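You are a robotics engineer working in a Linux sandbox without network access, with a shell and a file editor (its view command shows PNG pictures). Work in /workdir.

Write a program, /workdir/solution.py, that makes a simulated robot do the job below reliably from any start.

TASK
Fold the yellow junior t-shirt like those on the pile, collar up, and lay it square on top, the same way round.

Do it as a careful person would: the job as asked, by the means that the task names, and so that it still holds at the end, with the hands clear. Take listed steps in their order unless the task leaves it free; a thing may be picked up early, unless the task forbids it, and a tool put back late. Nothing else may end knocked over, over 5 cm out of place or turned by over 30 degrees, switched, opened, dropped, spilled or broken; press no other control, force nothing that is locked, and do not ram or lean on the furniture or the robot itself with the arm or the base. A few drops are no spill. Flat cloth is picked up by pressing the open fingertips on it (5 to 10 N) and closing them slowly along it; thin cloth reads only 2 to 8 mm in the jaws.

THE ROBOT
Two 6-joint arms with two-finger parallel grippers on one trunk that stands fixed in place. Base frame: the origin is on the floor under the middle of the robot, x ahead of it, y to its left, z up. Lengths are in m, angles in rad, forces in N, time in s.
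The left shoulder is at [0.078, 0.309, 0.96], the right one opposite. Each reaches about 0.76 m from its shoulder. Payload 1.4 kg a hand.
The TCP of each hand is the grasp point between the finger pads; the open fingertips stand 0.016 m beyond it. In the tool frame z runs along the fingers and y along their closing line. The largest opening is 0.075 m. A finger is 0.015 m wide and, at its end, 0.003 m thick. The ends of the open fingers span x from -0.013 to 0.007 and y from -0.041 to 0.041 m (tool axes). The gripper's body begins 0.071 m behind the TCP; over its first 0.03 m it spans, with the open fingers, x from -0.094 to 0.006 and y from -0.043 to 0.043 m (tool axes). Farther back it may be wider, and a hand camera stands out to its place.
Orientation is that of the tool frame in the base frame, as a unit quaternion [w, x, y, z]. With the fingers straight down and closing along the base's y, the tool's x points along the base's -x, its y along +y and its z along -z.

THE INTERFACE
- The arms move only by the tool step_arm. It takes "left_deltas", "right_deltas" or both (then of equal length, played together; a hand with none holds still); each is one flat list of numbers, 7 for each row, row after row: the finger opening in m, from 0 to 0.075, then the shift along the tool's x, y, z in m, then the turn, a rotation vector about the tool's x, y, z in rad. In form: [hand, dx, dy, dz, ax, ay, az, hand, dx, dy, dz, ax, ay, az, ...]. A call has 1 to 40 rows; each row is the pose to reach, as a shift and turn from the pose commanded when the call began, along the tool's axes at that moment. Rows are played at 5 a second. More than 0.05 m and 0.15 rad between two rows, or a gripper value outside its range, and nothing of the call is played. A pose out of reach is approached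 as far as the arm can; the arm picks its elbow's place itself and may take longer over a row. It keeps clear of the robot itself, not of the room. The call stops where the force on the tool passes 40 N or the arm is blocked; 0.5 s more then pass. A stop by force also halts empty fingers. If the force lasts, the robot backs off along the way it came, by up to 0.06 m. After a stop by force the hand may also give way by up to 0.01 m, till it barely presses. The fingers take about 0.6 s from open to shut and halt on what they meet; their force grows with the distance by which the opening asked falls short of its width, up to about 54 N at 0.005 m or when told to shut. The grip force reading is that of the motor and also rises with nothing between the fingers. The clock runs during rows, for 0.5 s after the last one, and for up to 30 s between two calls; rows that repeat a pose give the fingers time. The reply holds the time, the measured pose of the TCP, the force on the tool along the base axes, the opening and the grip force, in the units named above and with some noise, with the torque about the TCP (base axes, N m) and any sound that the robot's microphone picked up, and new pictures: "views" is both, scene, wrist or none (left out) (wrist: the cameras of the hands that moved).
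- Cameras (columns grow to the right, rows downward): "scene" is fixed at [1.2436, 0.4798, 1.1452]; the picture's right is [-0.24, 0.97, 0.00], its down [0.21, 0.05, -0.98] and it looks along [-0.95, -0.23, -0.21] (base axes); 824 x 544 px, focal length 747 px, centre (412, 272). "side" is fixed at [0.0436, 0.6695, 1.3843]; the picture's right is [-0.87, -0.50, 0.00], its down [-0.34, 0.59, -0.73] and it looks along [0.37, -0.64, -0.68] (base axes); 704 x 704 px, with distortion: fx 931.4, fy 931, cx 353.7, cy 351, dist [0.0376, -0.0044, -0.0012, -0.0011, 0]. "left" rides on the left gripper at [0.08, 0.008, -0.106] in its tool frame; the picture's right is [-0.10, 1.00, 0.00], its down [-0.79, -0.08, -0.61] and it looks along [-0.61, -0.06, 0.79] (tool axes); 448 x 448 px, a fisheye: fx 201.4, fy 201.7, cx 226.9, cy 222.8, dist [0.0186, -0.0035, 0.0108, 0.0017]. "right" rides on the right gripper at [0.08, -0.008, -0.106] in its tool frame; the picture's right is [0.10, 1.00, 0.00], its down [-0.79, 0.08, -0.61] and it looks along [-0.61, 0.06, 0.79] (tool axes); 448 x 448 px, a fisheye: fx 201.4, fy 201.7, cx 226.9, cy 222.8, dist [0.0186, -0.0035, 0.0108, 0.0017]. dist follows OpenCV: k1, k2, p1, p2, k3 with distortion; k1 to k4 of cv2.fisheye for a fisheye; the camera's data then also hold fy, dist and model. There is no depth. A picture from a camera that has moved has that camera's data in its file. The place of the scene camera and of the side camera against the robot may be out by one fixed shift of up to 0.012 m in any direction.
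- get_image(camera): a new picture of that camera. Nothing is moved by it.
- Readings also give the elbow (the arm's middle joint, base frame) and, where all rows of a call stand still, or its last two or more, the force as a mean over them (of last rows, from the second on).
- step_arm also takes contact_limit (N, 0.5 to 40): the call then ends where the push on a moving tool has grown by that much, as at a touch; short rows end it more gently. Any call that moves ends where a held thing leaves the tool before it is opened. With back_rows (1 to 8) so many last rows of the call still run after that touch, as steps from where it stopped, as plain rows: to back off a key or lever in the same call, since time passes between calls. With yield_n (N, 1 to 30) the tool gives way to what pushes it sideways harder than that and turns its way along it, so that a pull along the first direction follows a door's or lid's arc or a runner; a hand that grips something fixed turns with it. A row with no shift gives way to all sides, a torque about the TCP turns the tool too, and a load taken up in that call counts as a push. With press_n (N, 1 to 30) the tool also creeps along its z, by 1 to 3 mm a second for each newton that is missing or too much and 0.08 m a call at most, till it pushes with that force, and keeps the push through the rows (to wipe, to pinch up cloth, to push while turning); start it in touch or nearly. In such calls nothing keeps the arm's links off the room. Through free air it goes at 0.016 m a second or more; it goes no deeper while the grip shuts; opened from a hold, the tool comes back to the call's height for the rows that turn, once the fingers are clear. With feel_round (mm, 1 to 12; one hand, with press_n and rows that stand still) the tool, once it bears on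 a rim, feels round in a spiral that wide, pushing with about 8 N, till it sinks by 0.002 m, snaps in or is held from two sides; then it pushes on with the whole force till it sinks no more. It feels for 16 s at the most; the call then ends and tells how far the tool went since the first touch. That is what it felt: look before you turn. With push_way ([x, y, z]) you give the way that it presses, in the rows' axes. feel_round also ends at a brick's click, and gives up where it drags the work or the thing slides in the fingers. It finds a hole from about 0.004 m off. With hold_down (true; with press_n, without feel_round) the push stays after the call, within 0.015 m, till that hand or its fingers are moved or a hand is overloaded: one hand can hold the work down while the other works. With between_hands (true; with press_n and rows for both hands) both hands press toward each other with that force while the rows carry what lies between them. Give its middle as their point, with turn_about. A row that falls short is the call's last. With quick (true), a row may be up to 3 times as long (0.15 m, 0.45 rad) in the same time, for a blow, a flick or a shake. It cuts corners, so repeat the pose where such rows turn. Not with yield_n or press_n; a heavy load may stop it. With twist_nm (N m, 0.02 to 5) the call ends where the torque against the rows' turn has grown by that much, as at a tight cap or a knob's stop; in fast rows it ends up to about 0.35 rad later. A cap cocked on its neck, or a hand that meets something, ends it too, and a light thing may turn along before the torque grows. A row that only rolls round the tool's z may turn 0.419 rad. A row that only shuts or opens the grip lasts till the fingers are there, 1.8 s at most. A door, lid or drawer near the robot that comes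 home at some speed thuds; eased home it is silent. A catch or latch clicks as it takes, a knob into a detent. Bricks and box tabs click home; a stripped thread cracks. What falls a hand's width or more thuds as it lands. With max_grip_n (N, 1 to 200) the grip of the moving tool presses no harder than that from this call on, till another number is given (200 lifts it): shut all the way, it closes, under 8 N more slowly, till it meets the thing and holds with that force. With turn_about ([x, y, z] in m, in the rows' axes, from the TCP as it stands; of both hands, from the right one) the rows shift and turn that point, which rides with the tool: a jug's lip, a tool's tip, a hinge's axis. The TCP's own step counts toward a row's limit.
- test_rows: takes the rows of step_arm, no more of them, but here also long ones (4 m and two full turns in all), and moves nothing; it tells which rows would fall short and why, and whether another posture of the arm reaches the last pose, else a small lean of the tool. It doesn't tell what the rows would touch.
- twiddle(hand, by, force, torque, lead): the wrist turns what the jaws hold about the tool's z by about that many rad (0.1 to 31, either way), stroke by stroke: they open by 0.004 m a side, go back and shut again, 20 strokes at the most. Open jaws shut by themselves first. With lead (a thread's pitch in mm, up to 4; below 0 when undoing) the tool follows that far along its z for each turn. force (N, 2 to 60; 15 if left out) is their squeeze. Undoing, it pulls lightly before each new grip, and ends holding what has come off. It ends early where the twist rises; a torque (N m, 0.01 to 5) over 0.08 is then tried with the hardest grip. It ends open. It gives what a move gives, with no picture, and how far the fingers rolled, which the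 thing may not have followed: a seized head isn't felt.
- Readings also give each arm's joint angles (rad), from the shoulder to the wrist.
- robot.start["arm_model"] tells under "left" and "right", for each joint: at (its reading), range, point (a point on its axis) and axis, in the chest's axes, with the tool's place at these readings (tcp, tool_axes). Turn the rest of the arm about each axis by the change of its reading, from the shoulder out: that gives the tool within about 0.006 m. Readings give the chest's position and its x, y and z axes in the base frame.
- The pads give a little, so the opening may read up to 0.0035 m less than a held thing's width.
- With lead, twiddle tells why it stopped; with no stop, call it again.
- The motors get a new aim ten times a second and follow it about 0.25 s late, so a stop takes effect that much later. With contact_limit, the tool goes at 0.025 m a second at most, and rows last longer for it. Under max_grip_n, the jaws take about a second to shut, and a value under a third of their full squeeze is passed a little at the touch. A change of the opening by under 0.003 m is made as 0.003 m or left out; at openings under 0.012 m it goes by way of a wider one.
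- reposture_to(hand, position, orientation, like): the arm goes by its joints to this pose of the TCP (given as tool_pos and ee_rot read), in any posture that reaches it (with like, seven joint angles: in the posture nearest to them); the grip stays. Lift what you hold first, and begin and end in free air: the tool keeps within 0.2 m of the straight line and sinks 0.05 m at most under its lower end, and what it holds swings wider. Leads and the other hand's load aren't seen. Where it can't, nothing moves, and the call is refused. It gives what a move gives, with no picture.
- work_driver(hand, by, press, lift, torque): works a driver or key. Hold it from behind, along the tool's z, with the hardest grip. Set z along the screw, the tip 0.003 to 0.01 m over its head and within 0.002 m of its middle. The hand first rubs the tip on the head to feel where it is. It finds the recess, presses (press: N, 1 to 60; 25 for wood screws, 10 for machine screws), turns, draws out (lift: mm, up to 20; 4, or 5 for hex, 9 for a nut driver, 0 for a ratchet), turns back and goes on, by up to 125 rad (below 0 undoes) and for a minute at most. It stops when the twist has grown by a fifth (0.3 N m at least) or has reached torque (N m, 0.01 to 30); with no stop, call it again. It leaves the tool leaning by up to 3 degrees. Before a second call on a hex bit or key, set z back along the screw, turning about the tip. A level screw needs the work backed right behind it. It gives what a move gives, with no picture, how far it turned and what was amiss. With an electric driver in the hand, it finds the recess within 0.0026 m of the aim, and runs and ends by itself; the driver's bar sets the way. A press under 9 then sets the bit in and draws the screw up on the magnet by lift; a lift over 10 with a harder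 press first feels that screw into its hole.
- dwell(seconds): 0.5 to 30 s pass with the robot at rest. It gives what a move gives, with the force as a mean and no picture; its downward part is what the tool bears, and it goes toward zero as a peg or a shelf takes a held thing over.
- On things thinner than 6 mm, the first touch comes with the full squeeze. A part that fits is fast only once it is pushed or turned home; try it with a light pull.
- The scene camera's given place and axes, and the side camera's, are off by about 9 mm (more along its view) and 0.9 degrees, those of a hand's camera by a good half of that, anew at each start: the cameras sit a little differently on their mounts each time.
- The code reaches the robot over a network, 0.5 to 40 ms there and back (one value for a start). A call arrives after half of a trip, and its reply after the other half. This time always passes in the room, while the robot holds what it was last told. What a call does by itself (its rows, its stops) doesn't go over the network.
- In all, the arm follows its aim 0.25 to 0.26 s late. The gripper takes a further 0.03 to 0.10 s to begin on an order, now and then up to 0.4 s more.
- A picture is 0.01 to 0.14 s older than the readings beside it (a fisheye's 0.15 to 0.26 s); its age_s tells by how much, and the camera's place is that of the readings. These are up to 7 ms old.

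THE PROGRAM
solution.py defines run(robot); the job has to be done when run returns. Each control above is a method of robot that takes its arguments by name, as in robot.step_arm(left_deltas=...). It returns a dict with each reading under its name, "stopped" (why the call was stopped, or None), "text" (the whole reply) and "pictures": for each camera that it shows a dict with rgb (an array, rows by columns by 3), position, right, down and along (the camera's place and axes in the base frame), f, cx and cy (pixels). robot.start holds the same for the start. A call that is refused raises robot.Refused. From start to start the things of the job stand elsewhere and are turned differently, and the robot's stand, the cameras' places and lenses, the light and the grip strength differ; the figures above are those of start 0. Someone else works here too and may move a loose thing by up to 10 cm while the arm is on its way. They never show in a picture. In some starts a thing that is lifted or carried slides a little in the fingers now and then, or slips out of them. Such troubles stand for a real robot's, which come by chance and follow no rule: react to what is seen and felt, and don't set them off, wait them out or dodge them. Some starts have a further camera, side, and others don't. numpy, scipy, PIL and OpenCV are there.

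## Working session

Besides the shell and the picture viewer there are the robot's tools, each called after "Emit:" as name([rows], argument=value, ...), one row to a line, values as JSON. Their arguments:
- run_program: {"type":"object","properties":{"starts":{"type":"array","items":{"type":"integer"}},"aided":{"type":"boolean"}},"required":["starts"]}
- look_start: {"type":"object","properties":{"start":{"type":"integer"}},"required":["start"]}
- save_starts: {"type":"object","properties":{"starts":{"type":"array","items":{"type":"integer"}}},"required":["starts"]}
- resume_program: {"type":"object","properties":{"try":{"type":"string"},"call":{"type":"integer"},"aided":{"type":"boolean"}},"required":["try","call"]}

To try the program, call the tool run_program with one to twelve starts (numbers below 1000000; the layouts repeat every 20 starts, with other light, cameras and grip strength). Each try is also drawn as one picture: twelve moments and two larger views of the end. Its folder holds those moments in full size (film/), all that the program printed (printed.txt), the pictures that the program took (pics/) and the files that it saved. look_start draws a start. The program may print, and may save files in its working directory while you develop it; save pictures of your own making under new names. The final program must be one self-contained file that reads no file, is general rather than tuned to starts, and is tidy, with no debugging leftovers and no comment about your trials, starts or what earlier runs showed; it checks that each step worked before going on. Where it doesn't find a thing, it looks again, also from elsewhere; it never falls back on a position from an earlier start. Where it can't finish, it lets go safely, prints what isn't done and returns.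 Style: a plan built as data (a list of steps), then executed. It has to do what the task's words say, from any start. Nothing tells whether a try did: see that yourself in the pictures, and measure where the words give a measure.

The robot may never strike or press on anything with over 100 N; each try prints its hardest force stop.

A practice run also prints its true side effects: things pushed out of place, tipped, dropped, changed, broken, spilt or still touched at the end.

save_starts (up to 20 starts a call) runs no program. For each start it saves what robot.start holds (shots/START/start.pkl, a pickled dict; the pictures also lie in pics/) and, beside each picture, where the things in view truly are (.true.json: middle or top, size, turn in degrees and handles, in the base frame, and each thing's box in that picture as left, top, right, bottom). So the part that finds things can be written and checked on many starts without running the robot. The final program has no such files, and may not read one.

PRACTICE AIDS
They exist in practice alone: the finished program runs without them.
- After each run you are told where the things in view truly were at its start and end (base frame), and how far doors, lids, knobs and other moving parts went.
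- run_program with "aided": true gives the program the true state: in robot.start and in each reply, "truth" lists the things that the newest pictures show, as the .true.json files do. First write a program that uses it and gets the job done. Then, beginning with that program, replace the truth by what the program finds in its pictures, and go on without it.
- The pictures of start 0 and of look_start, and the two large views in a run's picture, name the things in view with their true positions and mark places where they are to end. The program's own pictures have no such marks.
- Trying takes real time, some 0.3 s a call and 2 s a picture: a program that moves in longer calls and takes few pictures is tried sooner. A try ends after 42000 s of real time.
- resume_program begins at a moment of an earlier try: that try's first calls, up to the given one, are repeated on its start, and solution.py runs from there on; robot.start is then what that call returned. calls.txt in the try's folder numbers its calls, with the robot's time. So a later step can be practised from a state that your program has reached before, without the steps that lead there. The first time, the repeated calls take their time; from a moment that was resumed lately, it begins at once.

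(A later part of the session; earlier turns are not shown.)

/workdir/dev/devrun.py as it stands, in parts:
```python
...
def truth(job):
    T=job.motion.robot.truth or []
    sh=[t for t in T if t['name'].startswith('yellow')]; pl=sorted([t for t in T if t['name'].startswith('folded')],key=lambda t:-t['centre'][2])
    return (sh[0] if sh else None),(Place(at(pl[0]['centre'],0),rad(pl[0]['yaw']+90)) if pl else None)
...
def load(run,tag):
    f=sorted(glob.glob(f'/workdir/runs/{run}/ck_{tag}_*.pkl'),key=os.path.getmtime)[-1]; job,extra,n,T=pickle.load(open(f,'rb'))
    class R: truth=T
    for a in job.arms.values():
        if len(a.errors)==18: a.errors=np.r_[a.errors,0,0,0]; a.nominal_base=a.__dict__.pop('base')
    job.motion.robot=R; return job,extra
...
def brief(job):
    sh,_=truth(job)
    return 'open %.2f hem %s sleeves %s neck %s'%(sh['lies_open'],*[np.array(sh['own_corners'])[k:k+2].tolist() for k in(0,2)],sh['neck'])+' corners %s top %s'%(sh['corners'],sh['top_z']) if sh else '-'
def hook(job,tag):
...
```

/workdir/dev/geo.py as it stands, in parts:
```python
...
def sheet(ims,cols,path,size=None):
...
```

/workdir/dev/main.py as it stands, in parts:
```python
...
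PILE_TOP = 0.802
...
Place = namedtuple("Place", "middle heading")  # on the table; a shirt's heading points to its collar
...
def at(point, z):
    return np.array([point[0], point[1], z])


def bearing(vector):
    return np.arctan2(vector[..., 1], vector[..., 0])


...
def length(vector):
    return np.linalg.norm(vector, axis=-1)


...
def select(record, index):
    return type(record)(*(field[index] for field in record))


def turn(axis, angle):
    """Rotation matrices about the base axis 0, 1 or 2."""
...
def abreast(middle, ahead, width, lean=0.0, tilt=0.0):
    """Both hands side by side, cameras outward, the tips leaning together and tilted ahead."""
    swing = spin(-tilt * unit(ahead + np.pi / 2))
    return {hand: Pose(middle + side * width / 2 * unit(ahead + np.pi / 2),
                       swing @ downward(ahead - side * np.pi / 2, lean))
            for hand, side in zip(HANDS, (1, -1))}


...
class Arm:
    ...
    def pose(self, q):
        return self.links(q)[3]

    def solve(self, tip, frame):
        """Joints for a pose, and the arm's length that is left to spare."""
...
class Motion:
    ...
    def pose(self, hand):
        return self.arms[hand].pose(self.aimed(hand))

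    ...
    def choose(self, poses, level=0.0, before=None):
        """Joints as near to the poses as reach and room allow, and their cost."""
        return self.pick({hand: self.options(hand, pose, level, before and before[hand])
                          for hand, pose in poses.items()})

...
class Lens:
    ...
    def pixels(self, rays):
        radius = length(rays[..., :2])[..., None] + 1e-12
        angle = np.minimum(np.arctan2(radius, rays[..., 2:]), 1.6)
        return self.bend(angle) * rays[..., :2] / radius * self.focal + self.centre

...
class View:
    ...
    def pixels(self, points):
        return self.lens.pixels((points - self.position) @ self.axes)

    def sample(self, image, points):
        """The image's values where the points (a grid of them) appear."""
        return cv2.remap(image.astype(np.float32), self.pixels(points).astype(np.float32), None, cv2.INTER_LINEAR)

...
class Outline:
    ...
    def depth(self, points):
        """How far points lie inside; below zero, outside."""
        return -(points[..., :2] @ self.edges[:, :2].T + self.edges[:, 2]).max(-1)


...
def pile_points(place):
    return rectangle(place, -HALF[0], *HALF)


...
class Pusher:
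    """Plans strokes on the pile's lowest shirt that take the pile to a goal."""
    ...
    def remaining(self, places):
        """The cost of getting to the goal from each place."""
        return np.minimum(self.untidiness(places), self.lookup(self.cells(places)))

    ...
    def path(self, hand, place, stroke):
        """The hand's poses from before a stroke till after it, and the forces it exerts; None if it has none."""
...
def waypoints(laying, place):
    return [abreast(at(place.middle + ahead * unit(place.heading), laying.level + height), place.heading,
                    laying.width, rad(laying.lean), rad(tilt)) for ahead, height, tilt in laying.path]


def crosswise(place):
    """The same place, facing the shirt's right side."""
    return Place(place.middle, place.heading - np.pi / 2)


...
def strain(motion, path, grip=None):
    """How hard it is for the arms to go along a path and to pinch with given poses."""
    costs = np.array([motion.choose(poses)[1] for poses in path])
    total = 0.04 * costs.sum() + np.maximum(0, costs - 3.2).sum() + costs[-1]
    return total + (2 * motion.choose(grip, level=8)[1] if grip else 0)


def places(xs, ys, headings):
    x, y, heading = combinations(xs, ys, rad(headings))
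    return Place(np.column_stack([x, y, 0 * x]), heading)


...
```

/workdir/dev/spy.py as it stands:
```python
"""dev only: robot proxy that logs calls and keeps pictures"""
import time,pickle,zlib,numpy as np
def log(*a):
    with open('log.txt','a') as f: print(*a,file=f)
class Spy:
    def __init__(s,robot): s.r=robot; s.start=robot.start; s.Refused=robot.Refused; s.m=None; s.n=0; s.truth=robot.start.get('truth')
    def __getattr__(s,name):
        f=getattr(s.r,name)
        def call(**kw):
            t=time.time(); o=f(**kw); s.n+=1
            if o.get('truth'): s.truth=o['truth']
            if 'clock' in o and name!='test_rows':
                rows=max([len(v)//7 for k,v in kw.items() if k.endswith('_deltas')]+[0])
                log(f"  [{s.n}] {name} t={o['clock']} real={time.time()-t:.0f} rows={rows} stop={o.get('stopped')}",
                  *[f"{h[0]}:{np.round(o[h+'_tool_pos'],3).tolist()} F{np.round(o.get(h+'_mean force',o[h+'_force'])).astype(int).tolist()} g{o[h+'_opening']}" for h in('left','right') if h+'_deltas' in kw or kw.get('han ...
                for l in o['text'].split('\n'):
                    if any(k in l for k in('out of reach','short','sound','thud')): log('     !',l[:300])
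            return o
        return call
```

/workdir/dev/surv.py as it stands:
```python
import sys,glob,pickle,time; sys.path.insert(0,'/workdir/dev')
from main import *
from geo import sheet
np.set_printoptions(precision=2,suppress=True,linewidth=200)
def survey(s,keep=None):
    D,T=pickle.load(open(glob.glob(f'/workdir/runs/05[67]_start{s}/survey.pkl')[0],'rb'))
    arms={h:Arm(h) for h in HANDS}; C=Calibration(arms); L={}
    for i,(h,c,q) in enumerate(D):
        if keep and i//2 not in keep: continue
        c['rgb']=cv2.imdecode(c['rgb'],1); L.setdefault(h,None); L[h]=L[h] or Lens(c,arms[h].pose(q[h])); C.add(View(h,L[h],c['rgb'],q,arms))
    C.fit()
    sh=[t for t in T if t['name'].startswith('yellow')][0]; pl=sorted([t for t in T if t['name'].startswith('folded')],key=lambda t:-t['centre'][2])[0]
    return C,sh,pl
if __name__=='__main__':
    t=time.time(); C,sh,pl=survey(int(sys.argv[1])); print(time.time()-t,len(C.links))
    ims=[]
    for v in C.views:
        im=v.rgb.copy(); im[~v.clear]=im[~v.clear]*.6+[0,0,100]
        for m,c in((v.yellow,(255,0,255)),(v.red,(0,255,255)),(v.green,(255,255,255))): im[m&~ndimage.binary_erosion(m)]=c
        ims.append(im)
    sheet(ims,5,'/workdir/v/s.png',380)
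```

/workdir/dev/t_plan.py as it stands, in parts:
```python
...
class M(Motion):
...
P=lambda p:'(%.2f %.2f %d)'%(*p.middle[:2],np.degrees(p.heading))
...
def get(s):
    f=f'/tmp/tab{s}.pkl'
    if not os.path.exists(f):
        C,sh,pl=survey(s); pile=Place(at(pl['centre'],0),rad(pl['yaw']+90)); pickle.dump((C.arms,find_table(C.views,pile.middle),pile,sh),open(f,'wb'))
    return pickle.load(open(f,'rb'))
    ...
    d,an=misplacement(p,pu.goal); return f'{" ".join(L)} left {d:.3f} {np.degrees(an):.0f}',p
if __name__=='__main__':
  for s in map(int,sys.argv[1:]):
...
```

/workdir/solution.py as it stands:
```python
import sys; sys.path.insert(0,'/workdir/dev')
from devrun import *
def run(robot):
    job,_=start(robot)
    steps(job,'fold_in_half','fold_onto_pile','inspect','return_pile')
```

View /workdir/runs/070_start10/film.png

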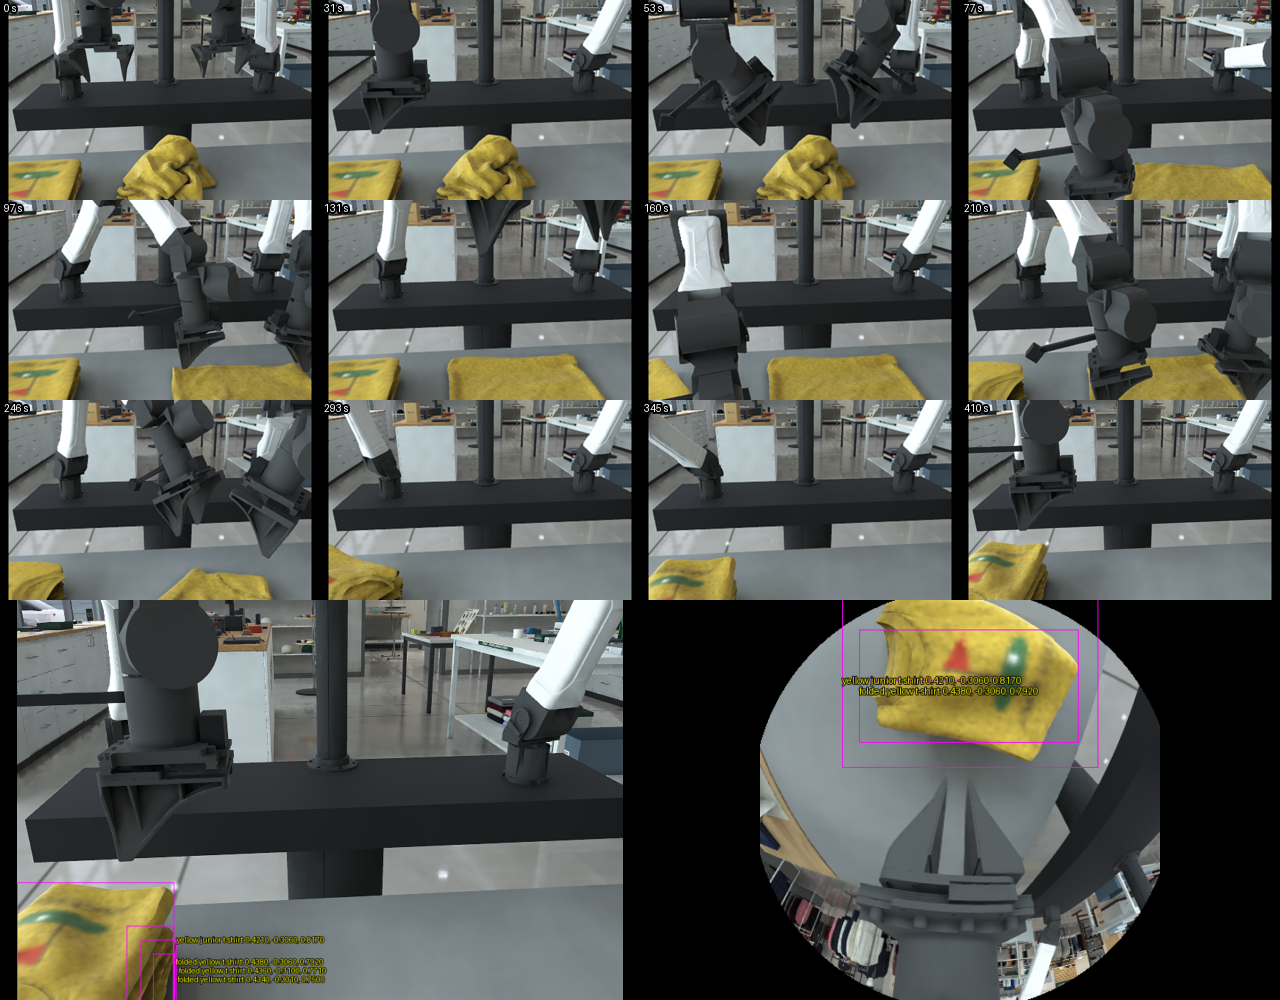

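```bash
cd /workdir
cat > dev/laid.py <<'EOF'
#!/usr/bin/env python3
"""laid.py MODE size rundirs: top views (collar up) of the half-folded (h), laid (l) state, raw pictures (r); prints sizes against the pile"""
from devrun import *
from geo import sheet
def top(v,place,z,R,n=400):
    a=np.linspace(R,-R,n); g=np.stack(np.meshgrid(a,a,[0.],indexing='ij'),-1)[:,:,0]@turn(2,place.heading).T+at(place.middle,z)
    return v.sample(v.rgb,g).astype('u1'),lambda p:tuple(((R-((np.array(p)[:3]-at(place.middle,0))@turn(2,place.heading))[1::-1])/(2*R)*(n-1)).astype(int).tolist())
def rel(p,pl): return np.round((np.array(p)-at(pl.middle,PILE_TOP))@turn(2,pl.heading)*1e3).astype(int).tolist()
if __name__=='__main__':
  ims=[]; mode=sys.argv[1]
  for run in sys.argv[3:]:
    if '_' not in run: runs=[os.path.basename(d) for d in sorted(glob.glob(f'/workdir/runs/{int(run):03d}_start*'))]
    else: runs=[run]
    for run in runs:
      for k in mode:
        try: job,_=load(run,{'h':'print','l':'laid','r':'laid','L':'laid','R':'laid'}[k])
        except IndexError: continue
        sh,pl=truth(job); V=job.calibration.views[-4:]; V=sorted(V,key=lambda v:length(at(v.position-job.middle,0)))
        if k in'rR':
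            for v in (V if k=='R' else V[-1:]):
                c=v.pixels(at(pl.middle,.8)); ims.append(cv2.resize(cv2.getRectSubPix(v.rgb,(230,230),tuple(map(float,c))),(400,400),interpolation=cv2.INTER_CUBIC))
            continue
        place=Place(job.middle,job.half_site.heading) if k=='h' else pl
        for v in V[:2 if k=='L' else 1]:
            im,px=top(v,place,.755 if k=='h' else .825,.25 if k=='h' else .16)
            if k!='h': cv2.polylines(im,[np.array([px(p) for p in pile_points(pl)[[0,2,8,6]]])],True,(255,0,255),1)
            for p,c in zip(list(sh['own_corners'])+[sh['neck']],[(0,0,0),(0,0,0),(255,0,0),(0,0,255),(255,255,255)]): cv2.circle(im,px(p),3,c,-1)
            for p in sh['corners']: cv2.circle(im,px(p),3,(0,255,255),1)
            cv2.putText(im,run.replace('_start','/'),(5,18),0,.6,(255,255,255),2); ims.append(im)
        if k in 'lL': print(run,'mid',rel(sh['centre'],pl),'size',sh.get('size'),'yaw',sh.get('yaw'),'corners',[rel(p,pl) for p in sh['corners']],'top',sh['top_z'])
  sheet(ims,4,'/workdir/v/s.png',int(sys.argv[2]))
EOF
rm -f v/s.png; python3 dev/laid.py hLR 400 070_start10; python3 - <<'EOF'
import sys; sys.path.insert(0,'/workdir/dev')
from devrun import *
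job,_=load('070_start10','laid')
for t in job.motion.robot.truth: print(t)
EOF
```

```text
070_start10 mid [-16, -3, 15] size None yaw None corners [[88, 79, 21], [-111, 82, 30], [-122, -57, 25], [95, -94, 17]] top 0.842
{'name': 'yellow junior t-shirt', 'centre': [0.419, -0.381, 0.817], 'corners': [[0.355, -0.266, 0.823], [0.321, -0.462, 0.832], [0.456, -0.494, 0.827], [0.527, -0.286, 0.819]], 'top_z': 0.842, 'own_corners': [[0.402, -0.286, 0.804], [0.417, -0.294, 0.804], [0.41, -0.338, 0.803], [0.466, -0.377, 0.817]], 'lies_open': 0.26, 'neck': [0.439, -0.276, 0.804]}
{'name': 'folded yellow t-shirt', 'centre': [0.419, -0.365, 0.792], 'size': [0.189, 0.229, 0.021], 'yaw': -9.0, 'tilt': 0, 'foot_top_z': [0.782, 0.802]}
{'name': 'folded yellow t-shirt', 'centre': [0.425, -0.367, 0.771], 'size': [0.189, 0.229, 0.021], 'yaw': -7.0, 'tilt': 0, 'foot_top_z': [0.758, 0.783]}
{'name': 'folded yellow t-shirt', 'centre': [0.431, -0.365, 0.75], 'size': [0.189, 0.229, 0.021], 'yaw': -11.0, 'tilt': 0, 'foot_top_z': [0.738, 0.762]}
```

View /workdir/v/s.png

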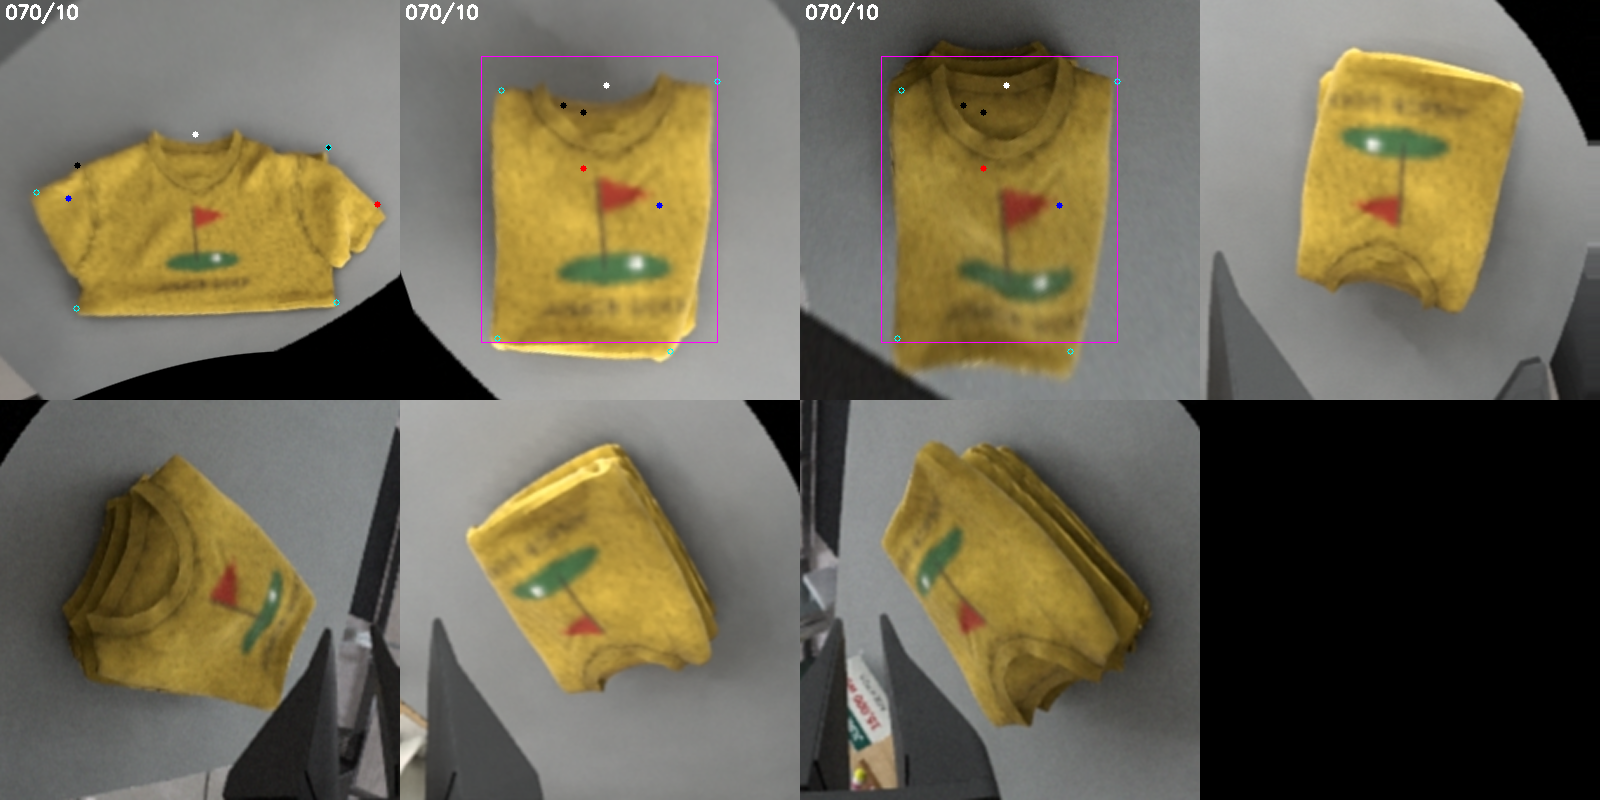

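```bash
cd /workdir && grep '^  \[' runs/070_start10/log.txt | head -28 | cut -c1-190; stat -c '%y %n' runs/070_start10/solution.py runs/070_start10/ck_* runs/070_start10/film.png runs/069_start10/film.png dev/main.py
```

```text
  [63] step_arm t=203.5 real=3 rows=7 stop=None l:[0.564, 0.192, 1.087] F[-6, 1, -5] g0.0138 r:[0.378, -0.049, 1.08] F[4, 2, 3] g0.0153
  [64] step_arm t=205.7 real=3 rows=7 stop=None l:[0.384, 0.138, 1.09] F[3, -1, 3] g0.0138 r:[0.451, -0.052, 1.068] F[-4, -2, -2] g0.0153
  [65] step_arm t=208.5 real=2 rows=5 stop=None l:[0.442, 0.176, 0.916] F[0, 0, 2] g0.0498 r:[0.463, -0.09, 0.914] F[0, 1, 2] g0.0504
  [66] step_arm t=210.5 real=2 rows=7 stop=None l:[0.448, 0.175, 0.795] F[0, 0, 1] g0.0498 r:[0.465, -0.09, 0.792] F[0, 0, 2] g0.0504
  [67] step_arm t=211.8 real=5 rows=4 stop=None l:[0.448, 0.175, 0.765] F[-1, 0, 7] g0.0498 r:[0.463, -0.09, 0.76] F[1, 0, 7] g0.0504
  [68] step_arm t=212.5 real=5 rows=1 stop=None r:[0.463, -0.09, 0.759] F[-1, 0, 8] g0.0504
  [69] step_arm t=216.0 real=39 rows=8 stop=None l:[0.442, 0.175, 0.763] F[0, -2, 11] g0.0039 r:[0.456, -0.092, 0.758] F[0, 1, 11] g0.0033
  [70] step_arm t=220.0 real=41 rows=17 stop=None l:[0.494, 0.199, 1.065] F[-8, 1, -5] g0.0039 r:[0.683, 0.005, 1.059] F[-1, -1, 1] g0.003
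  [71] step_arm t=221.2 real=10 rows=3 stop=None l:[0.494, 0.204, 1.056] F[8, -3, 4] g0.0039 r:[0.691, -0.0, 1.05] F[1, 0, 0] g0.003
  [73] step_arm t=225.4 real=41 rows=18 stop=None l:[0.313, 0.017, 0.764] F[-1, 6, 2] g0.0036 r:[0.546, -0.16, 0.765] F[5, 3, -2] g0.003
  [74] step_arm t=226.7 real=12 rows=3 stop=None l:[0.313, 0.018, 0.764] F[-1, 4, 2] g0.0297 r:[0.548, -0.164, 0.764] F[2, 1, -1] g0.03
  [75] step_arm t=227.9 real=7 rows=3 stop=None l:[0.289, 0.005, 0.804] F[-1, 5, 1] g0.0297 r:[0.537, -0.193, 0.803] F[0, 1, -2] g0.03
  [76] step_arm t=229.4 real=1 rows=5 stop=None l:[0.285, 0.012, 0.899] F[0, 4, -3] g0.0297 r:[0.53, -0.195, 0.903] F[0, 1, -3] g0.03
  [77] step_arm t=233.3 real=4 rows=17 stop=None l:[0.576, 0.131, 1.029] F[-4, 1, -2] g0.0147 r:[0.446, -0.018, 1.025] F[-1, -1, -1] g0.015
  [78] step_arm t=237.7 real=4 rows=18 stop=None l:[0.47, 0.151, 1.054] F[4, -1, 2] g0.0147 r:[0.557, -0.014, 1.066] F[0, 0, 0] g0.015
  [79] step_arm t=246.2 real=6 rows=32 stop=None l:[0.479, 0.121, 0.913] F[3, 0, 2] g0.0699 r:[0.367, 0.006, 0.894] F[3, 2, 0] g0.0702
  [80] step_arm t=248.1 real=2 rows=7 stop=None l:[0.485, 0.118, 0.793] F[0, 0, 2] g0.0699 r:[0.372, 0.013, 0.785] F[1, 1, 0] g0.0702
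  [81] step_arm t=249.2 real=11 rows=3 stop=None l:[0.484, 0.117, 0.765] F[2, 0, 8] g0.0699 r:[0.377, 0.02, 0.762] F[0, -1, 7] g0.0702
  [82] step_arm t=253.4 real=60 rows=8 stop=None l:[0.483, 0.116, 0.764] F[3, -1, 9] g0.0072 r:[0.374, 0.021, 0.76] F[-1, -1, 10] g0.006
  [83] step_arm t=260.0 real=103 rows=30 stop=None l:[0.344, -0.29, 1.162] F[-1, 1, 0] g0.006 r:[0.34, -0.443, 1.134] F[0, 5, -3] g0.006
  [85] step_arm t=266.1 real=103 rows=27 stop=None l:[0.343, -0.309, 0.866] F[-1, 4, 1] g0.0063 r:[0.34, -0.454, 0.844] F[1, 2, 2] g0.006
  [86] step_arm t=267.4 real=17 rows=3 stop=None l:[0.342, -0.306, 0.862] F[0, 1, -1] g0.0252 r:[0.34, -0.456, 0.845] F[0, 0, 2] g0.0249
  [87] step_arm t=268.9 real=14 rows=4 stop=None l:[0.312, -0.282, 0.889] F[2, -10, -2] g0.0252 r:[0.296, -0.464, 0.869] F[-1, 1, -3] g0.0249
  [88] step_arm t=269.8 real=1 rows=2 stop=None l:[0.311, -0.277, 0.914] F[-1, 3, -2] g0.0252 r:[0.296, -0.463, 0.902] F[0, 0, -2] g0.0249
  [89] step_arm t=272.0 real=2 rows=8 stop=None l:[0.393, -0.294, 1.045] F[0, 1, -2] g0.0153 r:[0.374, -0.488, 1.011] F[-3, 1, -2] g0.015
  [90] step_arm t=277.9 real=5 rows=26 stop=None l:[0.313, -0.331, 1.014] F[3, -6, 1] g0.0153 r:[0.485, -0.4, 1.043] F[-2, 0, -1] g0.015
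  [91] step_arm t=284.3 real=5 rows=25 stop=None l:[0.383, 0.426, 0.978] F[5, 1, 2] g0.0153 r:[0.339, -0.5, 0.905] F[0, 2, 0] g0.0027
  [92] step_arm t=287.0 real=2 rows=11 stop=None r:[0.343, -0.506, 0.756] F[-4, 3, 10] g0.003
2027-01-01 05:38:27.922014457 +0000 runs/070_start10/solution.py
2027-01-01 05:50:52.997940861 +0000 runs/070_start10/ck_hang7_221.2_0.494_-0.000.pkl
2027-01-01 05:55:07.069951577 +0000 runs/070_start10/ck_hang9_260.0_0.344_-0.443.pkl
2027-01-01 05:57:30.053957608 +0000 runs/070_start10/ck_laid_277.9_0.313_-0.400.pkl
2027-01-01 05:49:06.389936365 +0000 runs/070_start10/ck_print_205.7_0.384_-0.052.pkl
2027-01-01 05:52:03.721943844 +0000 runs/070_start10/ck_print_237.7_0.469_-0.014.pkl
1970-01-01 00:00:00.000000000 +0000 runs/070_start10/film.png
1970-01-01 00:00:00.000000000 +0000 runs/069_start10/film.png
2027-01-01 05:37:48.419209292 +0000 dev/main.py
```

```bash
cd /workdir/dev && cat > /tmp/far.py <<'EOF'
import sys; sys.path.insert(0,'/workdir/dev')
from t_plan import *
for s in (4,6,18,0):
    arms,T,pile,sh=get(s); m=M(arms)
    print(s,P(pile),'heap',sh['centre'],'edges',np.round(T.edges,2).tolist())
    back=Pusher(arms,T,pile,Pusher.LADEN)
    piles = places(np.arange(0.46, 0.65, 0.03), np.arange(-0.24, 0.13, 0.04), [50, 60, 70, 80,90]); R=[]
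    for i in np.nonzero(T.depth(piles.middle)>.09)[0]:
        B=select(piles,i); path=waypoints(ON_PILE,crosswise(B)); st=strain(m,[path[k] for k in (0,3,-1)])
        if st<1.6: R.append((st,i))
    for st,i in sorted(R,key=lambda r:-piles.middle[r[1],0]+.05*r[0])[:8]:
        B=select(piles,i); print('   ',P(B),'strain %.2f back %.2f out %.2f'%(st,back.remaining(select(piles,[i]))[0],Pusher(arms,T,B,Pusher.BARE).remaining(Place(pile.middle[None],np.array([pile.heading])))[0]))
EOF
python3 /tmp/far.py
```

```text
4 (0.69 -0.09 50) heap [0.45, 0.074, 0.77] edges [[-0.72, -0.7, 0.21], [0.7, -0.72, -0.9], [-0.7, 0.72, -0.37], [0.72, 0.7, -0.97]]
    (0.64 0.08 70) strain 0.01 back 3.95 out 6.20
    (0.64 0.04 70) strain 0.02 back 2.97 out 6.10
    (0.64 0.12 70) strain 0.02 back 5.55 out 6.31
    (0.64 0.00 70) strain 0.02 back 2.05 out 5.87
    (0.64 0.04 59) strain 0.02 back 2.88 out 6.37
    (0.64 0.08 59) strain 0.02 back 4.06 out 6.42
    (0.64 0.04 80) strain 0.03 back 1.37 out 5.94
    (0.64 0.00 80) strain 0.03 back 1.16 out 5.78
6 (0.69 0.01 31) heap [0.441, 0.092, 0.77] edges [[-0.73, -0.68, 0.22], [0.68, -0.73, -0.9], [-0.68, 0.73, -0.37], [0.73, 0.68, -0.96]]
    (0.64 0.12 70) strain 0.03 back 1.95 out 6.04
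    (0.64 0.04 70) strain 0.03 back 0.56 out 5.78
    (0.64 0.04 80) strain 0.03 back 0.73 out 6.05
    (0.64 0.08 70) strain 0.03 back 0.78 out 5.92
    (0.64 0.08 59) strain 0.03 back 0.65 out 5.71
    (0.64 0.12 59) strain 0.03 back 1.39 out 5.90
    (0.64 0.08 80) strain 0.03 back 1.12 out 6.09
    (0.64 0.00 90) strain 0.03 back 0.81 out 6.24
18 (0.64 -0.13 71) heap [0.371, 0.094, 0.77] edges [[-0.68, 0.73, -0.43], [0.73, 0.68, -0.92], [-0.73, -0.68, 0.18], [0.68, -0.73, -0.87]]
    (0.64 0.00 90) strain 0.04 back 1.72 out 0.49
    (0.64 -0.04 90) strain 0.04 back 1.44 out 0.39
    (0.64 0.04 80) strain 0.04 back 2.16 out 0.64
    (0.64 0.04 90) strain 0.04 back 1.97 out 0.58
    (0.64 0.08 50) strain 0.04 back 7.11 out 0.95
    (0.64 0.08 80) strain 0.04 back 2.48 out 0.73
    (0.64 -0.08 90) strain 0.04 back 1.22 out 0.28
    (0.64 0.08 59) strain 0.04 back 6.16 out 0.88
0 (0.54 0.17 55) heap [0.365, 0.343, 0.77] edges [[-0.68, 0.73, -0.62], [0.73, 0.68, -1.08], [-0.73, -0.68, 0.32], [0.68, -0.73, -0.68]]
    (0.64 0.04 70) strain 0.02 back 7.93 out 0.63
    (0.64 0.12 70) strain 0.02 back 7.97 out 0.42
    (0.64 0.08 70) strain 0.02 back 7.95 out 0.51
    (0.64 0.04 59) strain 0.02 back 7.97 out 0.57
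    (0.64 0.08 59) strain 0.02 back 7.98 out 0.51
    (0.64 0.04 80) strain 0.03 back 7.89 out 0.62
    (0.64 0.00 80) strain 0.03 back 7.90 out 0.73
    (0.64 0.08 80) strain 0.03 back 7.91 out 0.52
```

```bash
cd /workdir/dev && cat > /tmp/l0.py <<'EOF'
import sys; sys.path.insert(0,'/workdir/dev')
from t_plan import *
for s in range(20):
    arms,T,pile,sh=get(s); m=M(arms)
    r,l=np.array(sh['own_corners'])[2:]; d=(l-r)/length(l-r); r=r+0*d
    sp=abreast(at((l+r)/2,TABLE),bearing(l-r)-np.pi/2,length(l-r),rad(36)); q,c=m.choose(sp,level=8)
    print(s,l[:2],r[:2],'cost %.2f'%c,[(round(float(np.degrees(np.arccos(-arms[h].pose(q[h]).frame[2,2])))),round(float(arms[h].pose(q[h]).frame[2,1]),2),round(float(arms[h].solve(*arms[h].pose(q[h]))[1]),3)) for h in HANDS])
EOF
python3 /tmp/l0.py; cd ..; for s in 16 10 13 7 3 14; do grep -E 'rows=8 ' runs/069_start$s/log.txt | grep -E 'g0.00.*g0.00' | grep -o 'g0.00[0-9]*' | tr '\n' ' '; echo; done
```

```text
0 [0.28 0.38] [0.46 0.34] cost 15.69 [(14, -0.23, 0.232), (57, -0.82, 0.0)]
1 [ 0.41 -0.1 ] [ 0.4  -0.28] cost 0.00 [(36, -0.0, 0.087), (36, -0.0, 0.183)]
2 [0.38 0.12] [ 0.44 -0.05] cost 0.00 [(36, -0.0, 0.247), (36, 0.0, 0.107)]
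3 [ 0.56 -0.07] [ 0.65 -0.23] cost 1.25 [(36, 0.0, 0.019), (14, -0.24, 0.012)]
4 [0.39 0.15] [0.53 0.03] cost 0.72 [(36, -0.0, 0.29), (14, -0.2, 0.015)]
5 [ 0.42 -0.01] [ 0.46 -0.19] cost 0.00 [(36, 0.0, 0.147), (36, -0.0, 0.105)]
6 [0.4  0.18] [0.51 0.04] cost 0.55 [(36, 0.0, 0.282), (15, -0.18, 0.014)]
7 [0.51 0.11] [ 0.63 -0.03] cost 2.15 [(36, 0.0, 0.162), (24, -0.4, 0.019)]
8 [ 0.58 -0.07] [ 0.6  -0.25] cost 0.38 [(45, 0.15, 0.024), (20, -0.06, 0.013)]
9 [0.35 0.06] [ 0.47 -0.08] cost 0.00 [(36, 0.0, 0.278), (36, 0.0, 0.032)]
10 [0.37 0.06] [ 0.41 -0.12] cost 0.00 [(36, 0.0, 0.238), (36, 0.0, 0.163)]
11 [ 0.49 -0.07] [ 0.57 -0.23] cost 0.05 [(36, 0.0, 0.072), (34, -0.06, 0.014)]
12 [ 0.41 -0.1 ] [ 0.48 -0.27] cost 0.02 [(36, -0.0, 0.119), (34, 0.01, 0.081)]
13 [0.56 0.24] [0.55 0.06] cost 0.05 [(36, 0.0, 0.035), (47, -0.03, 0.02)]
14 [ 0.27 -0.11] [ 0.34 -0.28] cost 0.09 [(24, -0.01, 0.143), (34, 0.02, 0.227)]
15 [ 0.29 -0.03] [ 0.37 -0.19] cost 0.00 [(36, 0.0, 0.258), (36, -0.0, 0.171)]
16 [0.38 0.06] [ 0.47 -0.1 ] cost 0.00 [(36, 0.0, 0.237), (36, -0.0, 0.064)]
17 [0.35 0.07] [ 0.38 -0.11] cost 0.00 [(36, -0.0, 0.247), (36, 0.0, 0.2)]
18 [0.31 0.17] [0.45 0.05] cost 0.17 [(28, -0.03, 0.341), (36, -0.13, 0.015)]
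19 [ 0.54 -0.01] [ 0.53 -0.19] cost 0.03 [(45, -0.01, 0.019), (36, -0.0, 0.079)]
g0.0036 g0.0042 g0.0026 g0.0032 
g0.0036 g0.0039 g0.0033 g0.003 
g0.0035 g0.0016 g0.0032 g0.0038 
g0.0037 g0.0054 g0.0032 g0.0037 
g0.0036 g0.0052 g0.0026 g0.0039 
g0.0032 g0.0047 g0.0029 g0.0032 
```

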